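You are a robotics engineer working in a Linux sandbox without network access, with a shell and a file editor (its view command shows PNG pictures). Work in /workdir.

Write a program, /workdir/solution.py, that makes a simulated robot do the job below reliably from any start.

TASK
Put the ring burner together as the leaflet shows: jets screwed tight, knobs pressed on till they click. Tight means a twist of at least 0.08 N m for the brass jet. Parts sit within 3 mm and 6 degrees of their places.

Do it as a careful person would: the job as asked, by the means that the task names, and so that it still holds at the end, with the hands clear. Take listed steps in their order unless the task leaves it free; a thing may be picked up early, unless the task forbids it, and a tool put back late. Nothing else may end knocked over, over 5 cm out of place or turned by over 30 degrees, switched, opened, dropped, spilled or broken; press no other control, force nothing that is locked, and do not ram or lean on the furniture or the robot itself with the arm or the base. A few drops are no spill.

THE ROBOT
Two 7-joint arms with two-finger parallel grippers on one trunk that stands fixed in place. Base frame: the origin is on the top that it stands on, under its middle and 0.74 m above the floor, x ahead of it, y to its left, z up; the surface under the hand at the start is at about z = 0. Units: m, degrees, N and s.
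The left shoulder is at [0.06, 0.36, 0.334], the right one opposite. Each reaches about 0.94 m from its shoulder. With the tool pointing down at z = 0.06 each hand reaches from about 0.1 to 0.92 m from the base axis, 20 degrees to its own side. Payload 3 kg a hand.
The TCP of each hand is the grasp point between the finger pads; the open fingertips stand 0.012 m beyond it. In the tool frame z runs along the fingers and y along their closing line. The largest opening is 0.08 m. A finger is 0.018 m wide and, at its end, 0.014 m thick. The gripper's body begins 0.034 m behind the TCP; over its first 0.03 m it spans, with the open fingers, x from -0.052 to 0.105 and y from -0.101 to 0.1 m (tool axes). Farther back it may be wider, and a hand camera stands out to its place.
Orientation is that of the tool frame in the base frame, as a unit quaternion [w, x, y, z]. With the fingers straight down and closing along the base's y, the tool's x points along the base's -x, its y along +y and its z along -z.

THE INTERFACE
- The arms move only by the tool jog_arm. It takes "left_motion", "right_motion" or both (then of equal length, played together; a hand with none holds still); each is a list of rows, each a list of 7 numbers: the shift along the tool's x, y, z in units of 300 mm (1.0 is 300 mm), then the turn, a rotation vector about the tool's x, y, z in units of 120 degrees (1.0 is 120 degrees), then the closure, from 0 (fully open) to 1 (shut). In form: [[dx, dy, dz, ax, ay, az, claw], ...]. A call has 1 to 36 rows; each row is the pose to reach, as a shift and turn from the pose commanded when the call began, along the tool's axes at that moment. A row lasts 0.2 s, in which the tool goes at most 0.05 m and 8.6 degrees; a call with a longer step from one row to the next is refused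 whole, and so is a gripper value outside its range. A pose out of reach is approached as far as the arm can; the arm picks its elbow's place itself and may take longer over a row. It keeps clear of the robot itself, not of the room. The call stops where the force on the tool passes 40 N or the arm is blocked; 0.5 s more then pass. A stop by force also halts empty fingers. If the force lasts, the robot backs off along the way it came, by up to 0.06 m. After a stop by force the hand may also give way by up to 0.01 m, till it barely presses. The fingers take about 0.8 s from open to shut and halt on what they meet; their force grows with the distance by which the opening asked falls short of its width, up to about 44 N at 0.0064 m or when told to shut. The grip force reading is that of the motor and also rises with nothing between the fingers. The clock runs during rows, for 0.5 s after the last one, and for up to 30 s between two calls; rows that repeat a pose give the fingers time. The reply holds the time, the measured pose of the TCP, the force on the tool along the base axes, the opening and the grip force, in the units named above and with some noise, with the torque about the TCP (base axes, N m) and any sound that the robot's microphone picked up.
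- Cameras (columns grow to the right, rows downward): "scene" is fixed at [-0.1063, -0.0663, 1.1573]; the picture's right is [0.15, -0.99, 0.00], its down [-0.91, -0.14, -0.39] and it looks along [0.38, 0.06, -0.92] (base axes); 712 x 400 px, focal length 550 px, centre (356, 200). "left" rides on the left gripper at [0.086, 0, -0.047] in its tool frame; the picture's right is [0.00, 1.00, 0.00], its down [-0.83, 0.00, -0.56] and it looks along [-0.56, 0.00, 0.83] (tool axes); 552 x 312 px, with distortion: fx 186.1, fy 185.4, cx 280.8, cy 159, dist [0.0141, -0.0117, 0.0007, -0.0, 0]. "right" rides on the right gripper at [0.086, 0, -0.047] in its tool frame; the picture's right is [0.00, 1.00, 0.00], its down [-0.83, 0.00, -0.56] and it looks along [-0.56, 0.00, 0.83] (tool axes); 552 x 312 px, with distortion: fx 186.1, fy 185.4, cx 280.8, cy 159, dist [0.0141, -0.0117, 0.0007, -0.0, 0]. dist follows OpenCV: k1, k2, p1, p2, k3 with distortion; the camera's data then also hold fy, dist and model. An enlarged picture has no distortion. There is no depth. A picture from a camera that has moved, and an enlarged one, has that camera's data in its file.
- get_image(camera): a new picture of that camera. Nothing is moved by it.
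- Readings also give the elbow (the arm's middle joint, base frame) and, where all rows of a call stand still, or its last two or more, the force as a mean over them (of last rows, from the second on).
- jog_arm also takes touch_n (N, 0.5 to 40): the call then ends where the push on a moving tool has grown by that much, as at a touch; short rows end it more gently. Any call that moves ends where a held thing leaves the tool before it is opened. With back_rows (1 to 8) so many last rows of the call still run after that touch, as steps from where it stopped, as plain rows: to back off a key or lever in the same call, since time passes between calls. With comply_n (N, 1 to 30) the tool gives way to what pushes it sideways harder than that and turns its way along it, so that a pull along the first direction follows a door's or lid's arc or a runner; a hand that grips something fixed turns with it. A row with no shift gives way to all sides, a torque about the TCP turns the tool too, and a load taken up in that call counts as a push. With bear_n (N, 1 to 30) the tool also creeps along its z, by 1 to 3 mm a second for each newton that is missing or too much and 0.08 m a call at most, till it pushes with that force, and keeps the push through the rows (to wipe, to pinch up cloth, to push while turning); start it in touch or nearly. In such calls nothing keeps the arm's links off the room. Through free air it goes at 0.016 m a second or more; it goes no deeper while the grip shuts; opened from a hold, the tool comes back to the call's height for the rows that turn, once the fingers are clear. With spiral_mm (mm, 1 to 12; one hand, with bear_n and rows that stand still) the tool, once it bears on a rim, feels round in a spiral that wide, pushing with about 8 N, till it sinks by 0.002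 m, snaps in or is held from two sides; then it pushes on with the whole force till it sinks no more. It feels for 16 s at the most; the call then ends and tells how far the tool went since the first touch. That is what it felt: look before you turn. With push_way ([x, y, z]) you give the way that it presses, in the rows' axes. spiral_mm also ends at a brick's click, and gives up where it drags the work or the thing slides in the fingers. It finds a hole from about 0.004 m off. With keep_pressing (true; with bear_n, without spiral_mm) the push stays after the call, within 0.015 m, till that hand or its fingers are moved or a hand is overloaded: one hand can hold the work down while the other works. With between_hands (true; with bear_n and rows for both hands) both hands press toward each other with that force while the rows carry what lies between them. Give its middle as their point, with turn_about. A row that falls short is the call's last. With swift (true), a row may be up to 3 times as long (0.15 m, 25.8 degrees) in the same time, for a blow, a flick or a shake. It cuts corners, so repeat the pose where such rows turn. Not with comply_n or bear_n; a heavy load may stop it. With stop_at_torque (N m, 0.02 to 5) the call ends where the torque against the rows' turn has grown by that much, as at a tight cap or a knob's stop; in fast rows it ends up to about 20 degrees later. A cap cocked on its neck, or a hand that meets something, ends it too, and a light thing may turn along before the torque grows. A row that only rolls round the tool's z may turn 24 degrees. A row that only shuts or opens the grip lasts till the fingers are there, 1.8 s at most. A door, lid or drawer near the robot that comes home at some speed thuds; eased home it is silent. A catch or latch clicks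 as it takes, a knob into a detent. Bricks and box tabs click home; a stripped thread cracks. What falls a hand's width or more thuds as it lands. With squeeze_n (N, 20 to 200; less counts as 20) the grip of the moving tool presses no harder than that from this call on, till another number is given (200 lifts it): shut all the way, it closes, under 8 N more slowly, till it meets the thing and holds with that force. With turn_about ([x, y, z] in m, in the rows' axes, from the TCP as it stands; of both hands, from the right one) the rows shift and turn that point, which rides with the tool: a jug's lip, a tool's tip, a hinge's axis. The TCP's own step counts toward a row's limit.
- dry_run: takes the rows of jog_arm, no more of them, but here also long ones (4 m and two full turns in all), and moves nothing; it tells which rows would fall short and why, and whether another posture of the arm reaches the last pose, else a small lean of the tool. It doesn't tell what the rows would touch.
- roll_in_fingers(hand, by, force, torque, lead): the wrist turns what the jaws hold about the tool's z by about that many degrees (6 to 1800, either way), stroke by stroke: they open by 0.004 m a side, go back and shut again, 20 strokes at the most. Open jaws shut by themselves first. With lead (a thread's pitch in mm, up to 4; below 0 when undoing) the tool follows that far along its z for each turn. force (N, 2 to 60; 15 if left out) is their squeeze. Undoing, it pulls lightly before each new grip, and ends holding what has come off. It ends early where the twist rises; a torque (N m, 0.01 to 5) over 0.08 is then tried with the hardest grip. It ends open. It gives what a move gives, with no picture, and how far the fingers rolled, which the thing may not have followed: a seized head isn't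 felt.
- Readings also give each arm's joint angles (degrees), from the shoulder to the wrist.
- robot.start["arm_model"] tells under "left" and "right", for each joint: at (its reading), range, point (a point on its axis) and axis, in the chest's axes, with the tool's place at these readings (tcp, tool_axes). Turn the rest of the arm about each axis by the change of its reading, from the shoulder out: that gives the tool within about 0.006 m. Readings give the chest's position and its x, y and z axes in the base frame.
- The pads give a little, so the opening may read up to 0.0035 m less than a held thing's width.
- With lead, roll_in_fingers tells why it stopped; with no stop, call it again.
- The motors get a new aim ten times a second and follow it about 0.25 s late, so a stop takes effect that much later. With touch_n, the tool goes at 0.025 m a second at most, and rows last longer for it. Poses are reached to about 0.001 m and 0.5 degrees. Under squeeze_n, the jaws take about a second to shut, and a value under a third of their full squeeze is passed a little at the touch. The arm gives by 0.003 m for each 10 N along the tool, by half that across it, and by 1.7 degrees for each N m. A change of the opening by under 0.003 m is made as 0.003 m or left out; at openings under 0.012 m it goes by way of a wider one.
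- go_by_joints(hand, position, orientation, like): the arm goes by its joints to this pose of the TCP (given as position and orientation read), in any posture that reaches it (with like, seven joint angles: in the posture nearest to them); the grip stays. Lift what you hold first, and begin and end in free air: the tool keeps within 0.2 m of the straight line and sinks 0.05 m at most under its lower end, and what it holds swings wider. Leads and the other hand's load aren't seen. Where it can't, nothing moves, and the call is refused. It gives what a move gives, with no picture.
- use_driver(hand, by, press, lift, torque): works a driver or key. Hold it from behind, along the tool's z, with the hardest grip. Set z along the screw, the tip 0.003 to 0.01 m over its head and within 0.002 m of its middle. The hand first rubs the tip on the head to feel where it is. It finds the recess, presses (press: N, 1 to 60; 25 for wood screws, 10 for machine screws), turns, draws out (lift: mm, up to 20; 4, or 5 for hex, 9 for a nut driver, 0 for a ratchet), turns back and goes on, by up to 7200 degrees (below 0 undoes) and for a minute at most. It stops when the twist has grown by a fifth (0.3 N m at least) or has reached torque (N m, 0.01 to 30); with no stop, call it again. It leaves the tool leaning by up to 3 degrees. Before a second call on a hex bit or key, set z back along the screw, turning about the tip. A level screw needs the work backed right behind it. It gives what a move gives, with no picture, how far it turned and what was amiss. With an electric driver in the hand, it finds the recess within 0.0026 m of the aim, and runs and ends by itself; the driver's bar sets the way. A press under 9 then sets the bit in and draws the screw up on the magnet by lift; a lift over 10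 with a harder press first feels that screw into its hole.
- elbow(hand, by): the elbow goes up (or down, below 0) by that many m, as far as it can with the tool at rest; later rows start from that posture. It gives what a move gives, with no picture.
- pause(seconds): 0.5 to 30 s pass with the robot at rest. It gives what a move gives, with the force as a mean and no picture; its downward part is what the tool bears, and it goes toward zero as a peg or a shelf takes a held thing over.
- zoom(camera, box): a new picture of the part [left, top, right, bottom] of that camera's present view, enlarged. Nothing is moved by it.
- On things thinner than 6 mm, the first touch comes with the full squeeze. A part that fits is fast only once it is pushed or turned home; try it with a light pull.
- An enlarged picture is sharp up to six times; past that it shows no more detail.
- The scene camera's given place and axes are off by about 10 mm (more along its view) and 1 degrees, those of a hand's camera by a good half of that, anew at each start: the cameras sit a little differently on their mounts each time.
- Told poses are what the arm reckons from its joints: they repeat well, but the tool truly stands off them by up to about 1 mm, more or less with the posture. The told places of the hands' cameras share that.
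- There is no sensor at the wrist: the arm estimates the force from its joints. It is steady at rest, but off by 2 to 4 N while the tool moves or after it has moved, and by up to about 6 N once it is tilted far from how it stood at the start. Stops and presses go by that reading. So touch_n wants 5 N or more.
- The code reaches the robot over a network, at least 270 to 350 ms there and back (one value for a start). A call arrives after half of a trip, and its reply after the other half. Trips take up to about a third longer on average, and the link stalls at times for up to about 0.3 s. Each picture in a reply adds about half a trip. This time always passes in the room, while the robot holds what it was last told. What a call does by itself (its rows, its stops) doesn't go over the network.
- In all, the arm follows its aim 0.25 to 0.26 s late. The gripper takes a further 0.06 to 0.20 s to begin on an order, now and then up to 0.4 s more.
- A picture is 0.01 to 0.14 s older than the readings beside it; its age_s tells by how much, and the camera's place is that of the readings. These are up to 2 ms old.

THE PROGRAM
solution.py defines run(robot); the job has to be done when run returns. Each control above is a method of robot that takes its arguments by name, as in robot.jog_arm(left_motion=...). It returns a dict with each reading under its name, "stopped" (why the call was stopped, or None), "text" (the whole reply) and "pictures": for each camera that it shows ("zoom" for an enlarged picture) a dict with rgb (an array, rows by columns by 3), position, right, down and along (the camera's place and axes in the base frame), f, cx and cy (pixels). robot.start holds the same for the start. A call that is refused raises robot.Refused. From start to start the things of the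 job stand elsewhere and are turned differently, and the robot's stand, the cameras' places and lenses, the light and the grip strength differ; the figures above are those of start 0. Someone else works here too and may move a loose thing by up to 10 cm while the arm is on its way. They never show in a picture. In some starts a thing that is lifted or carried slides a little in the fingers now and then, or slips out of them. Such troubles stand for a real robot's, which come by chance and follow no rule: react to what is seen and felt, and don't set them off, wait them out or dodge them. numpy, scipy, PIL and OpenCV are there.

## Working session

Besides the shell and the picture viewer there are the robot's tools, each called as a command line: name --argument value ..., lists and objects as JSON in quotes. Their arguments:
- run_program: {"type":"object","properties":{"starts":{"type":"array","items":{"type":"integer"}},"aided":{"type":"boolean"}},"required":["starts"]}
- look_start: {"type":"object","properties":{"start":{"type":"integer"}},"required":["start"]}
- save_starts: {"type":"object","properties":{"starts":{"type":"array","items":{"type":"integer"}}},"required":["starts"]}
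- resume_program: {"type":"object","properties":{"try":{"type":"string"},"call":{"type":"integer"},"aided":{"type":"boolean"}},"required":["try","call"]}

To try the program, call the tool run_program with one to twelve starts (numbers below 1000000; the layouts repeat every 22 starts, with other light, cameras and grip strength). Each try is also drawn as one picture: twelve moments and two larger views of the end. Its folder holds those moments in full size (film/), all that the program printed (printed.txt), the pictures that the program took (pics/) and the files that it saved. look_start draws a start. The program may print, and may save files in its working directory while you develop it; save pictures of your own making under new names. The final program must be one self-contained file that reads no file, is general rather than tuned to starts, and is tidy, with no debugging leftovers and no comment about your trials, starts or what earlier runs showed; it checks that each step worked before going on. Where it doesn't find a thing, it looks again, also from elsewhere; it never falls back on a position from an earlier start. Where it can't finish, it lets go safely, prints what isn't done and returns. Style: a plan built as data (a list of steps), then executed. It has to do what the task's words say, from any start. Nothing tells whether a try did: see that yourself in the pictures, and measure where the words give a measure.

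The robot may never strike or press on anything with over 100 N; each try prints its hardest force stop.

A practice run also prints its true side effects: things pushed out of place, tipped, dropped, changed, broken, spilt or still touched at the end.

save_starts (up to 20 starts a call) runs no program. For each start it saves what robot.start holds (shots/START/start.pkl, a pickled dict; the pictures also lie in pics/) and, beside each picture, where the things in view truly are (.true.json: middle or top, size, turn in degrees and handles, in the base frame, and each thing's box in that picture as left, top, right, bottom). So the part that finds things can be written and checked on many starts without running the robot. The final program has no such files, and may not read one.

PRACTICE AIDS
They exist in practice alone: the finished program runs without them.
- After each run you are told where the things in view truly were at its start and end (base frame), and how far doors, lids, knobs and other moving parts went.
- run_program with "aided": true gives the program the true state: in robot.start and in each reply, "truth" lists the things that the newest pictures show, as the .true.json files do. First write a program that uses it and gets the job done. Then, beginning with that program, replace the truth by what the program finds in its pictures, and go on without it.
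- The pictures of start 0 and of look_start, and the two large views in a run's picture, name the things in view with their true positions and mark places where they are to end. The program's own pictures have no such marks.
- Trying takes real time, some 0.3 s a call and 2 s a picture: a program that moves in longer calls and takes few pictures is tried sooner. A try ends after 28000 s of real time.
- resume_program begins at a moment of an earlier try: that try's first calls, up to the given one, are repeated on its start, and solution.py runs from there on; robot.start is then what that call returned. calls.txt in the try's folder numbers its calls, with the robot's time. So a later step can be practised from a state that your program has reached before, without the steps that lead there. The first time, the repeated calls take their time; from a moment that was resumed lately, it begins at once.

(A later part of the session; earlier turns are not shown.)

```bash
        if self.short_of(arm, move) > step.kind.entry - 10 or not arm.creep(end):
            self.lower(arm, step, move, step.kind.stop + 8)
        self.let_go(arm, move.gap)

    def screw(self, arm, step, move):
        self.lower(arm, step, move, 6.8)
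        thing, tight = arm.held, False
        thing.T, arm.held = self.room.frame @ step.seat, None
        for _ in range(3):
            if not tight:
                reply = arm.call("roll_in_fingers", hand=arm.name, by=1800, force=15, torque=0.12, lead=1.0)
                tight = "rose to the torque" in reply["text"]
        arm.held = thing
        self.let_go(arm, max(arm.gap, move.gap))
        if not tight:
            raise Setback(f"the {step.name} did not come tight")

    def press(self, arm, step, move):
        self.lower(arm, step, move, step.kind.entry - 2)
        clicked = any("click" in arm.bear(-Z, force, 2)["text"] for force in (20, 30))
        self.let_go(arm, move.gap)
        if not clicked:
            raise Setback(f"the {step.name} did not click")

    def check(self, arm, step, thing):
        """Looks whether the part sits on its seat."""
        shape, seat = step.kind.shape, self.measure_seat(arm, step)
        view = arm.look(apply(seat, shape.creases[0]), 15 * MM)
        bodies = self.room.bodies(thing)
        R = swing(thing.T[:3, 2], seat[:3, 2]) @ thing.T[:3, :3]
        fits = [fit(shape, pose(seat[:3, 3] + height * MM * Z, R), [view], certainty((0.7, 0.7, 3), 3), bodies)[0]
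                for height in np.arange(0, step.kind.entry + 4, 5)]
        share, T = max(((agreement(shape, T, [view], bodies)[0], T) for T in fits), key=lambda pair: pair[0])
        thing.T = T if share > 0.2 else None
        if share <= 0.2 or np.linalg.norm(T[:3, 3] - seat[:3, 3]) > 2.5 * MM or angle(T[:3, 2], Z) > 4.5:
            raise Setback(f"the {step.name} does not sit right")
        thing.fitted, self.done[step.name] = True, thing

    def fit_part(self, step):
        for _ in range(4):
            arm, planner, aim = self.pick(step)
            if aim is None:
                step.fasten(self, arm, step, self.bring(arm, step))
                return self.check(arm, step, planner.thing)
            self.set_down(arm, planner, aim)
        raise Setback(f"the {step.kind.name} can't be got into a grip that seats it")

    def carry_out(self, step):
        for attempt in range(ATTEMPTS):
            try:
                self.empty_hands()
                self.fit_part(step)
                return print(f"The {step.name} is in place.")
            except Setback as setback:
                print(f"The {step.name} needs another go: {setback}.")
        raise Setback(f"the {step.name} could not be fitted")

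    def empty_hands(self):
        for arm in self.room.arms:
            if arm.held:
                step = next(step for step in self.plan.values() if step.kind is arm.held.kind and step.name not in self.done)
                self.room.rise(arm)
                self.set_down(arm, Planner(self.room, arm.held, self.room.frame @ step.seat), UPRIGHT)

    def withdraw(self):
        try:
            self.empty_hands()
            for arm in self.room.arms:
                self.room.rise(arm)
        except Setback as setback:
            print(f"The hands could not withdraw: {setback}.")
E
python dev.py && cat > tmp/t10.py <<'E'
exec(open('/workdir/vdev.py').read())
NAMES={'mixing tube':'tube','copper air collar':'collar','burner ring':'burner ring','centre burner cup':'cup','brass flame ring':'flame ring','brass flame cap':'flame cap','pan support':'pan support','brass jet':'jet'}
for s in map(int,sys.argv[1:]):
    r,arms,V,tr,Fs=calibrated(s,['survey']); job=Job(r,build_plan()); room=job.room; room.arms=list(arms.values()); room.frame=blend(*Fs.values(),[.5])[0]
    t=time.time(); job.sweep=lambda arm,eyes:[v for v in V if v.arm is arm] if eyes in SURVEYS[0] else []
    SURVEYS[1:]=[]; job.take_stock(); res={}; out=[]
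    for th in room.things:
        kind=th.kind; T=th.T; res.setdefault(kind.name,[]).append(T)
        tt=[x for x in tr if NAMES.get(x['name'])==kind.name]; m=apply(T,kind.shape.middle); b=min(tt,key=lambda x:np.linalg.norm(m-x['centre']),default=None); a=angle(T[:3,2],Z)
        if b and np.linalg.norm(m-b['centre'])<0.03:
            if np.linalg.norm(m-b['centre'])>0.004 or abs(a-b['tilt'])>7: out.append(f"{kind.name} {np.linalg.norm(m-b['centre'])*1000:.1f}mm t{a:.0f}/{b['tilt']}")
        elif kind.name not in('jet','knob') or a>100 or (kind.name=='jet' and 3<a<80): out.append(f"{kind.name} ?{m.round(3)} t{a:.0f}")
    print(s,len(room.things),f'{time.time()-t:.0f}s',' | '.join(out),flush=True)
    pickle.dump(res,open(f'data/found{s}.pkl','wb'))
E
(python tmp/t10.py 0 1 2 3 4 5 6 7 8 9 10 > tmp/o1 2>&1 &  python tmp/t10.py 11 12 13 14 15 16 17 18 19 20 21 > tmp/o2 2>&1; wait) > /dev/null 2>&1 &
sleep 200; cat tmp/o1 tmp/o2
```

```text
1720 lines
0 19 159s collar 2.2mm t0/25
11 19 151s 
```

```bash
cd /workdir; cat tmp/o1 tmp/o2; ps aux | grep t10 | head; wc -l src/*.py; cat dev.py
```

```text
0 19 159s collar 2.2mm t0/25
1 19 161s 
11 19 151s 
12 19 162s 
agent     3688  0.0  0.0   4320  2632 ?        S    22:35   0:00 grep t10
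  289 src/a_geometry.py
   56 src/b_shapes.py
  107 src/c_kinematics.py
  281 src/d_vision.py
  103 src/e_arm.py
  184 src/f_room.py
  138 src/g_search.py
  170 src/h_moves.py
  305 src/i_job.py
   69 src/j_plan.py
 1702 total
"""dev helpers: load modules into one namespace; python dev.py [extra files] builds solution.py"""
import glob,pickle,sys,time,json
def source(upto='z'):
    return '\n\n'.join(open(f).read().rstrip('\n')+'\n' for f in sorted(glob.glob('/workdir/src/*.py')) if f.split('/')[-1][0]<=upto)
def load(g,upto='z'):
    for f in sorted(glob.glob('/workdir/src/*.py')):
        if f.split('/')[-1][0]<=upto: exec(compile(open(f).read(),f,'exec'),g)
    g['np'].set_printoptions(precision=4,suppress=True,linewidth=200)
def montage(out,ims,cols):
    import numpy as np,cv2
    H=max(i.shape[0] for i in ims);W=max(i.shape[1] for i in ims)
    M=np.zeros(((len(ims)+cols-1)//cols*H,cols*W,3),np.uint8)
    for k,i in enumerate(ims): M[k//cols*H:k//cols*H+i.shape[0],k%cols*W:k%cols*W+i.shape[1]]=i
    cv2.imwrite(out,M[:,:,::-1])
if __name__=='__main__':
    s=source()+''.join('\n\n'+open(f).read() for f in sys.argv[1:])
    compile(s,'solution.py','exec'); open('/workdir/solution.py','w').write(s); print(len(s.splitlines()),'lines')
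```

```bash
cd /workdir; cat src/a_geometry.py src/b_shapes.py src/c_kinematics.py
```

```text
import itertools
from collections import Counter, namedtuple
from dataclasses import dataclass

import cv2
import numpy as np
from scipy.optimize import least_squares
from scipy.spatial import cKDTree
from scipy.spatial.transform import Rotation

MM = 0.001
X, Y, Z = np.eye(3)


# ---------------------------------------------------------------- poses

def unit(v):
    return np.asarray(v, float) / (np.linalg.norm(v, axis=-1, keepdims=True) + 1e-12)


def spin(vector):
    """Rotation matrix of a rotation vector in radians."""
    return cv2.Rodrigues(np.asarray(vector, float))[0]


def turn(axis, degrees):
    return spin(unit(axis) * np.radians(degrees))


def spin_vector(R):
    return Rotation.from_matrix(R).as_rotvec()


def angle(a, b):
    return np.degrees(np.arccos(np.clip(unit(a) @ unit(b), -1, 1)))


def swing(a, b):
    """The shortest rotation that takes direction a to direction b."""
    axis = np.cross(a, b)
    if np.linalg.norm(axis) < 1e-9:
        axis = np.cross(a, X if abs(unit(a)[0]) < 0.9 else Y)
    return turn(axis, angle(a, b))


def pose(p=(0, 0, 0), R=None):
    T = np.eye(4)
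    T[:3, 3] = p
    if R is not None:
        T[:3, :3] = R
    return T


def inverse(T):
    return pose(-T[:3, :3].T @ T[:3, 3], T[:3, :3].T)


def apply(T, points):
    return np.asarray(points, float) @ T[:3, :3].T + T[:3, 3]


def shifted(T, by):
    return pose(T[:3, 3] + by, T[:3, :3])


def turned(T, R, about):
    return pose(about + R @ (T[:3, 3] - about), R @ T[:3, :3])


def apart(A, B):
    """Distance and angle in degrees between two poses."""
    return (np.linalg.norm(A[:3, 3] - B[:3, 3]),
            np.degrees(np.linalg.norm(spin_vector(A[:3, :3].T @ B[:3, :3]))))


def blend(A, B, shares):
    """Poses at these shares of the straight way from A to B."""
    vector = spin_vector(A[:3, :3].T @ B[:3, :3])
    return [pose(A[:3, 3] + s * (B[:3, 3] - A[:3, 3]), A[:3, :3] @ spin(s * vector)) for s in shares]


def between(A, B, step=20 * MM, step_degrees=8):
    """Evenly spaced poses from A (left out) to B."""
    distance, degrees = apart(A, B)
    count = int(max(1, np.ceil(distance / step), np.ceil(degrees / step_degrees)))
    return blend(A, B, np.arange(1, count + 1) / count)


def apply_all(poses, points):
    return np.einsum('nij,pj->npi', poses[:, :3, :3], points) + poses[:, None, :3, 3]


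def pointing_down(yaw, tilt=0):
    """A tool orientation; at yaw 0 the camera is on the robot's side, and a positive tilt lifts it."""
    return turn(Z, yaw) @ turn(Y, 180 + tilt)


# ---------------------------------------------------------------- solids

class Solid:
    """A flat outline (mm) swept into space, with its signed distance and its edges."""

    def __init__(self, outlines, at):
        self.outlines = [np.array(o, float) * MM for o in outlines]
        self.at = np.eye(4) if at is None else at
        self.back = inverse(self.at)
        corners = np.vstack(self.outlines)
        self.cell = max(0.2 * MM, np.ptp(corners, axis=0).max() / 500)
        self.low = corners.min(0) - 12 * MM
        self.high = corners.max(0) + 12 * MM
        columns, rows = np.ceil((self.high - self.low) / self.cell).astype(int) + 1
        mask = np.zeros((rows, columns), np.uint8)
        cv2.fillPoly(mask, [np.round((o - self.low) / self.cell * 16).astype(np.int32)
                            for o in self.filled()], 1, shift=4)
        outside, inside = (cv2.distanceTransform(m, cv2.DIST_L2, 5) for m in (1 - mask, mask))
        self.field = (outside - np.maximum(inside - 1, 0)) * self.cell

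    def filled(self):
        return self.outlines

    def flat_distance(self, a, b):
        ca, cb = np.clip(a, self.low[0], self.high[0]), np.clip(b, self.low[1], self.high[1])
        near = self.field[((cb - self.low[1]) / self.cell + 0.5).astype(int),
                          ((ca - self.low[0]) / self.cell + 0.5).astype(int)]
        return near + np.hypot(a - ca, b - cb)

    def sides(self):
        for outline in self.outlines:
            yield from zip(outline, np.roll(outline, -1, axis=0))


def line(a, b, step):
    count = max(1, int(round(np.linalg.norm(np.subtract(b, a)) / step)))
    s = (np.arange(count)[:, None] + 0.5) / count
    return a + s * np.subtract(b, a), np.tile(unit(np.subtract(b, a)), (count, 1))


def circle(radius, z, step):
    count = max(10, int(2 * np.pi * radius / step))
    t = np.arange(count) * 2 * np.pi / count
    return (np.c_[radius * np.cos(t), radius * np.sin(t), np.full(count, z)],
            np.c_[-np.sin(t), np.cos(t), np.zeros(count)])


def joined(pairs):
    return tuple(np.vstack(column) for column in zip(*pairs))


class Lathe(Solid):
    """A solid of revolution about z, from (radius, z) corners."""

    def __init__(self, profile, at=None):
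        super().__init__([profile], at)

    def filled(self):
        outline = self.outlines[0].copy()
        outline[outline[:, 0] == 0, 0] = -12 * MM
        return [outline]

    def distance(self, p):
        return self.flat_distance(np.hypot(p[..., 0], p[..., 1]), p[..., 2])

    def creases(self, step):
        return joined(circle(r, z, step) for r, z in self.outlines[0] if r > 0)

    def contours(self, eye, step):
        """The lines along which the view from the eye grazes the cones and cylinders."""
        found = []
        for (r0, z0), (r1, z1) in self.sides():
            if abs(z1 - z0) < step or r0 + r1 == 0:
                continue
            cosine = (r0 + (r1 - r0) * (eye[2] - z0) / (z1 - z0)) / (np.hypot(*eye[:2]) + 1e-9)
            if abs(cosine) < 1:
                for t in np.arctan2(eye[1], eye[0]) + np.arccos(cosine) * np.array([-1, 1]):
                    way = np.array([np.cos(t), np.sin(t), 0])
                    found.append(line(r0 * way + z0 * Z, r1 * way + z1 * Z, step))
        return found

    def skin(self, step):
        rings = [p for a, b in self.sides() for p in [a, *line(a, b, step)[0][1:]]]
        return np.vstack([circle(r, z, step)[0] for r, z in rings if r > 0])


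class Prism(Solid):
    """Outlines in x and y (later ones are holes), drawn out between two heights."""

    def __init__(self, outlines, heights, at=None):
        super().__init__(outlines, at)
        self.heights = np.array(heights, float) * MM

    def distance(self, p):
        flat = self.flat_distance(p[..., 0], p[..., 1])
        tall = np.abs(p[..., 2] - self.heights.mean()) - np.ptp(self.heights) / 2
        return np.minimum(np.maximum(flat, tall), 0) + np.hypot(np.maximum(flat, 0), np.maximum(tall, 0))

    def creases(self, step):
        found = [line(np.r_[a, z], np.r_[b, z], step) for a, b in self.sides() for z in self.heights]
        found += [line(np.r_[a, self.heights[0]], np.r_[a, self.heights[1]], step)
                  for outline in self.outlines if len(outline) < 16 for a in outline]
        return joined(found)

    def contours(self, eye, step):
        return []

    def skin(self, step):
        grid = np.stack(np.meshgrid(*map(np.arange, self.low, self.high, (step, step))), -1).reshape(-1, 2)
        face = grid[self.flat_distance(*grid.T) <= 0]
        rim = np.vstack([np.vstack([a, line(a, b, step)[0]]) for a, b in self.sides()])
        levels = np.linspace(*self.heights, int(np.ptp(self.heights) / step) + 2)
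        return np.vstack([np.c_[face, np.full(len(face), z)] for z in self.heights]
                         + [np.c_[rim, np.full(len(rim), z)] for z in levels])


def rectangle(x0, x1, y0, y1):
    return [(x0, y0), (x1, y0), (x1, y1), (x0, y1)]


def block(x0, x1, y0, y1, z0, z1, at=None):
    return Prism([rectangle(x0, x1, y0, y1)], (z0, z1), at)


def polygon(radius, count, x=0, y=0, phase=0):
    t = np.radians(phase) + np.arange(count) * 2 * np.pi / count
    return np.c_[x + radius * np.cos(t), y + radius * np.sin(t)]


def mm(x=0, y=0, z=0, R=None):
    return pose(np.array([x, y, z]) * MM, R)


class Shape:
    """A rigid union of solids, less the bores."""

    def __init__(self, solids, bores=(), step=1.5):
        self.solids, self.bores, self.step = list(solids), list(bores), step * MM
        self.creases = joined((apply(s.at, p), t @ s.at[:3, :3].T)
                              for s in self.solids + self.bores for p, t in [s.creases(self.step)])
        on_surface = np.abs(self.distance(self.creases[0])) < 0.8 * MM
        self.creases = tuple(column[on_surface] for column in self.creases)
        low, high = self.creases[0].min(0), self.creases[0].max(0)
        self.middle = (low + high) / 2
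        self.radius = np.linalg.norm(self.creases[0] - self.middle, axis=1).max()
        self.skins, self.sketches = {}, {}

    def distance(self, points):
        distance = np.min([s.distance(apply(s.back, points)) for s in self.solids], axis=0)
        for bore in self.bores:
            distance = np.maximum(distance, -bore.distance(apply(bore.back, points)))
        return distance

    def skin(self, step=4 * MM):
        if step not in self.skins:
            self.skins[step] = np.vstack([apply(s.at, s.skin(step)) for s in self.solids])
        return self.skins[step]

    def hides(self, points, eye):
        """Which of the points this shape hides from the eye (all in its own frame)."""
        way = unit(eye - points)
        nearest = np.sum((self.middle - points) * way, axis=1)
        half = self.radius ** 2 - np.sum((points + nearest[:, None] * way - self.middle) ** 2, axis=1)
        half = np.sqrt(np.maximum(half, 0))
        gone = np.maximum(nearest - half, 0.8 * MM)
        end = np.minimum(nearest + half, np.linalg.norm(eye - points, axis=1) - 20 * MM)
        hidden = np.zeros(len(points), bool)
        live = np.flatnonzero(gone < end)
        while len(live):
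            distance = self.distance(points[live] + gone[live, None] * way[live])
            hidden[live] = distance < -0.1 * MM
            gone[live] += np.maximum(distance, 0.4 * MM + 0.15 * np.minimum(gone[live], 15 * MM))
            live = live[~hidden[live] & (gone[live] < end[live])]
        return hidden

    def edges(self, eye, thin=1):
        """Points and tangents of the edges that are seen from the eye."""
        found = [self.creases]
        for s in self.solids:
            found += [(apply(s.at, p), t @ s.at[:3, :3].T) for p, t in s.contours(apply(s.back, eye), self.step)]
        points, tangents = (column[::thin] for column in joined(found))
        seen = ~self.hides(points, eye)
        return points[seen], tangents[seen]

    def sketch(self, eye):
        """Fewer points of the edges, as seen from about the eye."""
        way = eye - self.middle
        key = (*np.round(5 * unit(way)), np.round(2 * np.log(np.linalg.norm(way))))
        if key not in self.sketches:
            self.sketches[key] = self.edges(self.middle + unit(key[:3]) * np.exp(key[3] / 2),
                                            thin=max(1, len(self.creases[0]) // 300))
        return self.sketches[key]
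# ---------------------------------------------------------------- the parts (mm, standing on z = 0)

BOARD_TOP = 10 * MM
STUDS = [(0, 0), (0, -68), (0, 68)]
STEMS = [(-143, -34), (-143, 34)]
SOCKETS = [mm(R=turn(Z, bearing)) @ mm(112) for bearing in (45, -45, 135, -135)]
ON_EDGE = mm(R=turn(X, 90))


def lathe(*profile, step=1.5):
    return Shape([Lathe(profile)], step=step)


BOARD = Shape([block(-190, 150, -440, 440, -10, 0), block(-189, 149, -439, 439, -50, -1)], step=6)
LEAFLET = Shape([Prism([[(152, -10), (304, 253), (330, 253), (330, -10)]], (-213, 213), ON_EDGE)], step=30)
FITTINGS = Shape(
    [Lathe([(0, 19.7), (11.9, 19.7), (11.9, 26.2), (10.5, 28), (3.8, 28), (3.8, 36.2), (0, 36.2)], mm(*at))
     for at in STUDS]
    + [Prism([polygon(11.1, 6)], (27.9, 36), mm(*at)) for at in STEMS]
    + [Lathe([(0, 36), (3.9, 36), (3.9, 47), (2.9, 48), (0, 48)], mm(*at)) for at in STEMS]
    + [Lathe([(0, 54.3), (4.2, 54.3), (4.2, 87), (0, 87)], mm(-143.5, 0, 20.3) @ ON_EDGE)])
FRAME = Shape(
    [Lathe([(0, 0), (115, 0), (115, 14), (127.4, 14), (127.4, 19.7), (0, 19.7)]),
     block(-164.1, -115.5, -54.3, 54.3, 0, 27.9), *FITTINGS.solids]
    + [Prism([rectangle(-15.3, 15.3, -9.3, 9.3), rectangle(-12.4, 12.4, -6.4, 6.4)], (19.7, 62), at)
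       for at in SOCKETS])

JET = lathe((4.5, 0), (8.4, 0), (8.4, 14.3), (3, 24), (0, 24), (0, 10), (4.5, 10), step=0.8)
TUBE = lathe((12.5, 0), (22, 0), (22, 3.2), (18, 3.2), (18, 54.4), (17, 55.4), (14, 55.4), (14, 61.5),
             (12.5, 62.6), (9.3, 62.6), (9.3, 40), (12.5, 36))
COLLAR = lathe((19, 0), (21.8, 0), (21.8, 18), (19, 18))
CUP = lathe((14.7, 0), (28, 0), (28, 17.3), (25, 17.3), (24.1, 16.3), (24.1, 7), (16.2, 7), (14.7, 5.3))
CAP = lathe((0, 0), (23, 0), (23, 5), (28.1, 5), (28.1, 12.6), (21.5, 17.6), (0, 18))
KNOB = lathe((4, 0), (16.6, 0), (16.6, 13.3), (15.4, 13.3), (15.4, 19.8), (0, 21.5), (0, 12), (4, 12))
BURNER_RING = Shape(
    [Lathe([(46.7, 0), (89.8, 0), (89.8, 18), (86.5, 18), (86.5, 8), (49.9, 8), (49.9, 18), (46.7, 18)])],
    [Lathe([(0, -9), (14.6, -9), (14.6, 0), (14.6, 8), (14.6, 19), (0, 19)], mm(0, y)) for y in (-68, 68)], step=3)
FLAME_RING = lathe((50.5, 0), (86, 0), (86, 6), (90, 6), (90, 10), (84, 15.8), (52, 15.8), (46, 10),
                   (46, 6), (50.5, 6), step=3)
SUPPORT = Shape([Prism([[(-10.5, 0), (10.5, 0), (10.5, 86.6), (5.8, 92), (-52, 92), (-52, 82.4), (-10.5, 72.7)]],
                       (-4.8, 4.8), ON_EDGE)])
HOLDER = Shape([Prism([rectangle(-15.5, 15.5, -9.5, 9.5), rectangle(-11.5, 11.5, -6, 6)], (0, 22))])

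# ---------------------------------------------------------------- the hand (mm, tool frame)

SIDEWAYS = mm(R=np.c_[Y, Z, X])
FINGER = Shape([Prism([[(0, 12), (13, 12), (15, 9), (15, -4), (26, -23), (26, -34), (0, -34)]], (-9, 9), SIDEWAYS)])
PALM = Shape([Prism([[(-20, -34), (20, -34), (32, -70), (32, -100), (-32, -100), (-32, -70)]], (-102, 102), ON_EDGE),
              Prism([[(-26, -41), (-45, -41), (-52, -48), (-52, -86), (-26, -86)]], (-21, 21), ON_EDGE),
              Prism([[(66, -60), (90, -46), (99, -52), (105, -62), (75, -90), (30, -100), (30, -86)]],
                    (-14, 14), ON_EDGE)], step=5)
CAMERA = mm(86, 0, -47, np.c_[Y, (-0.8269, 0, -0.5624), (-0.5624, 0, 0.8269)])


def finger_places(gap):
    return [pose(side * gap / 2 * Y, turn(Z, 90 - 90 * side)) for side in (1, -1)]
# ---------------------------------------------------------------- kinematics

JOINT_OFFSETS = np.array([(0, 0, 0), (0, 0, 0), (0, 0, 0), (82.5, 0, 316), (-82.5, 0, 384), (0, 0, 0),
                          (-88, 0, 0)]) * MM
TOOL_LENGTH = 207 * MM
# Rods that cover the arm: link (-1 is the foot), both ends and radius in mm, number of balls.
RODS = [(-1, (0, 0, -290), (0, 0, -210), 72, 3), (-1, (-85, 0, -290), (-50, 0, -255), 70, 2),
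        (0, (0, 0, -140), (0, -25, -70), 58, 2), (0, (0, -70, 0), (0, 70, 0), 58, 4),
        (1, (0, 25, 70), (0, 0, 210), 57, 4), (2, (50, 35, 265), (50, 35, 265), 57, 1),
        (3, (0, -58, 0), (0, 58, 0), 55, 3), (3, (-50, -35, 50), (-82.5, 0, 100), 57, 2),
        (4, (0, 0, -240), (0, -10, -190), 55, 2), (4, (0, -45, -145), (0, -85, -50), 38, 4),
        (4, (0, 0, 0), (0, -80, 0), 50, 3), (5, (-45, 0, -10), (-45, 0, -10), 52, 1),
        (6, (0, 0, -42), (0, 0, 75), 47, 4), (6, (0, -72, 140), (0, 72, 140), 38, 5),
        (6, (-32, 0, 143), (55, 0, 128), 27, 3), (6, (88, 0, 147), (88, 0, 147), 20, 1),
        (6, (0, -45, 195), (0, 45, 195), 20, 4)]
BALL_LINK, BALL_AT, BALL_RADIUS = map(np.array, zip(*[
    (link, at * MM, radius * MM) for link, a, b, radius, count in RODS for at in np.linspace(a, b, count)]))
HAND_BALLS = (BALL_LINK == 6) & (BALL_AT[:, 2] > 0.1)
UPPER_BALLS = (BALL_LINK >= 0) & (BALL_LINK <= 4)
BALL_PAIRS = np.nonzero((BALL_LINK[:, None] - BALL_LINK >= 4) & (BALL_LINK < 2)
                        | HAND_BALLS[:, None] & (BALL_LINK >= 2) & (BALL_LINK <= 4))
# Postures to start a search from: turn of the first joint off the target's bearing, then joints two to six.
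SEEDS = [(0, 0, 0, 125, 0, 55), (0, 45, 0, 70, 0, 65)] + [
    np.multiply(seed, (side, 1, side, 1, side, 1)) for side in (1, -1)
    for seed in [(-35, 30, 35, 125, -25, 35), (-70, 50, 60, 145, -60, 30), (0, 30, 0, 155, 150, 0),
                 (-40, 45, 35, 155, -120, 25)]]


class Linkage:
    """One arm's kinematics. Joint angles are in radians and count alike for both arms."""

    def __init__(self, model, chest):
        self.shoulder = np.array(chest) + model['point'][0]
        self.signs = np.where(np.arange(7) % 2, 1, np.sign(model['axis'][0][2]))
        self.low, self.high = np.sort(np.radians(model['range']) * self.signs[:, None], axis=1).T
        self.side = np.sign(self.shoulder[1])

    def frames(self, q):
        R = np.broadcast_to(np.eye(3), q.shape[:-1] + (3, 3))
        p = np.broadcast_to(self.shoulder, q.shape[:-1] + (3,))
        turns, places = [], []
        for joint, offset in enumerate(JOINT_OFFSETS):
            p = p + R @ offset
            a, b = (2, 0) if joint % 2 else (0, 1)
            cos, sin = np.cos(q[..., joint, None]), np.sin(q[..., joint, None])
            before, R = R, R.copy()
            R[..., a] = cos * before[..., a] + sin * before[..., b]
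            R[..., b] = cos * before[..., b] - sin * before[..., a]
            turns.append(R)
            places.append(p)
        return np.stack(turns, -3), np.stack(places, -2)

    def tool(self, q):
        R, p = self.frames(q)
        T = np.tile(np.eye(4), q.shape[:-1] + (1, 1))
        T[..., :3, :3], T[..., :3, 3] = R[..., 6, :, :], p[..., 6, :] + TOOL_LENGTH * R[..., 6, :, 2]
        return T

    def balls(self, q):
        R, p = self.frames(q)
        centres = p[..., BALL_LINK, :] + np.einsum('...bij,bj->...bi', R[..., BALL_LINK, :, :], BALL_AT)
        centres[..., BALL_LINK < 0, :] = self.shoulder + BALL_AT[BALL_LINK < 0]
        return centres

    def own_clearance(self, balls):
        a, b = BALL_PAIRS
        return (np.linalg.norm(balls[..., a, :] - balls[..., b, :], axis=-1) - BALL_RADIUS[a] - BALL_RADIUS[b]).min(-1)

    def play(self, q):
        """How far the nearest joint is from its stop, in degrees."""
        return np.degrees(np.minimum(q - self.low, self.high - q).min(-1))

    def follow(self, q, targets, rounds=6):
        """The postures nearest to q that reach the targets, and which of them do."""
        for _ in range(rounds):
            R, p = self.frames(q)
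            tcp = p[:, 6] + TOOL_LENGTH * R[:, 6, :, 2]
            axes = np.stack([R[:, joint, :, 1 if joint % 2 else 2] for joint in range(7)], 1)
            J = np.concatenate([np.cross(axes, tcp[:, None] - p), 0.2 * axes], 2)
            error = np.c_[targets[:, :3, 3] - tcp, 0.2 * spin_vector(targets[:, :3, :3] @ R[:, 6].transpose(0, 2, 1))]
            step = (J @ np.linalg.solve(J.transpose(0, 2, 1) @ J + 1e-4 * np.eye(6), error[..., None]))[..., 0]
            step /= np.maximum(1, np.abs(step).max(1, keepdims=True) / 0.4)
            q = np.clip(q + step, self.low, self.high)
        return q, np.linalg.norm(error, axis=1) < 0.5 * MM

    def trace(self, q, path):
        """The postures along a path of poses, or None where the arm can't follow it."""
        postures = [q]
        for target in path:
            q, reached = self.follow(postures[-1][None], target[None])
            if not reached[0]:
                return None
            postures.append(q[0])
        return np.array(postures)

    def postures(self, targets):
        """For each target and each seed a posture, and whether it reaches the target."""
        way = targets[:, :3, 3] - TOOL_LENGTH * targets[:, :3, 2] - self.shoulder
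        q = np.tile(np.radians(np.c_[SEEDS, np.zeros(len(SEEDS))]), (len(targets), 1))
        q[:, 0] += np.repeat(np.arctan2(way[:, 1], way[:, 0]), len(SEEDS))
        targets = np.repeat(targets, len(SEEDS), axis=0)
        rest = self.tool(q)[:, :3, :3].transpose(0, 2, 1) @ targets[:, :3, :3]
        roll = np.arctan2(rest[:, 1, 0] - rest[:, 0, 1], rest[:, 0, 0] + rest[:, 1, 1])
        middle = (self.low[6] + self.high[6]) / 2
        q[:, 6] = middle + (roll - middle + np.pi) % (2 * np.pi) - np.pi
        q, reached = self.follow(np.clip(q, self.low, self.high), targets, rounds=14)
        return q.reshape(-1, len(SEEDS), 7), reached.reshape(-1, len(SEEDS))
```

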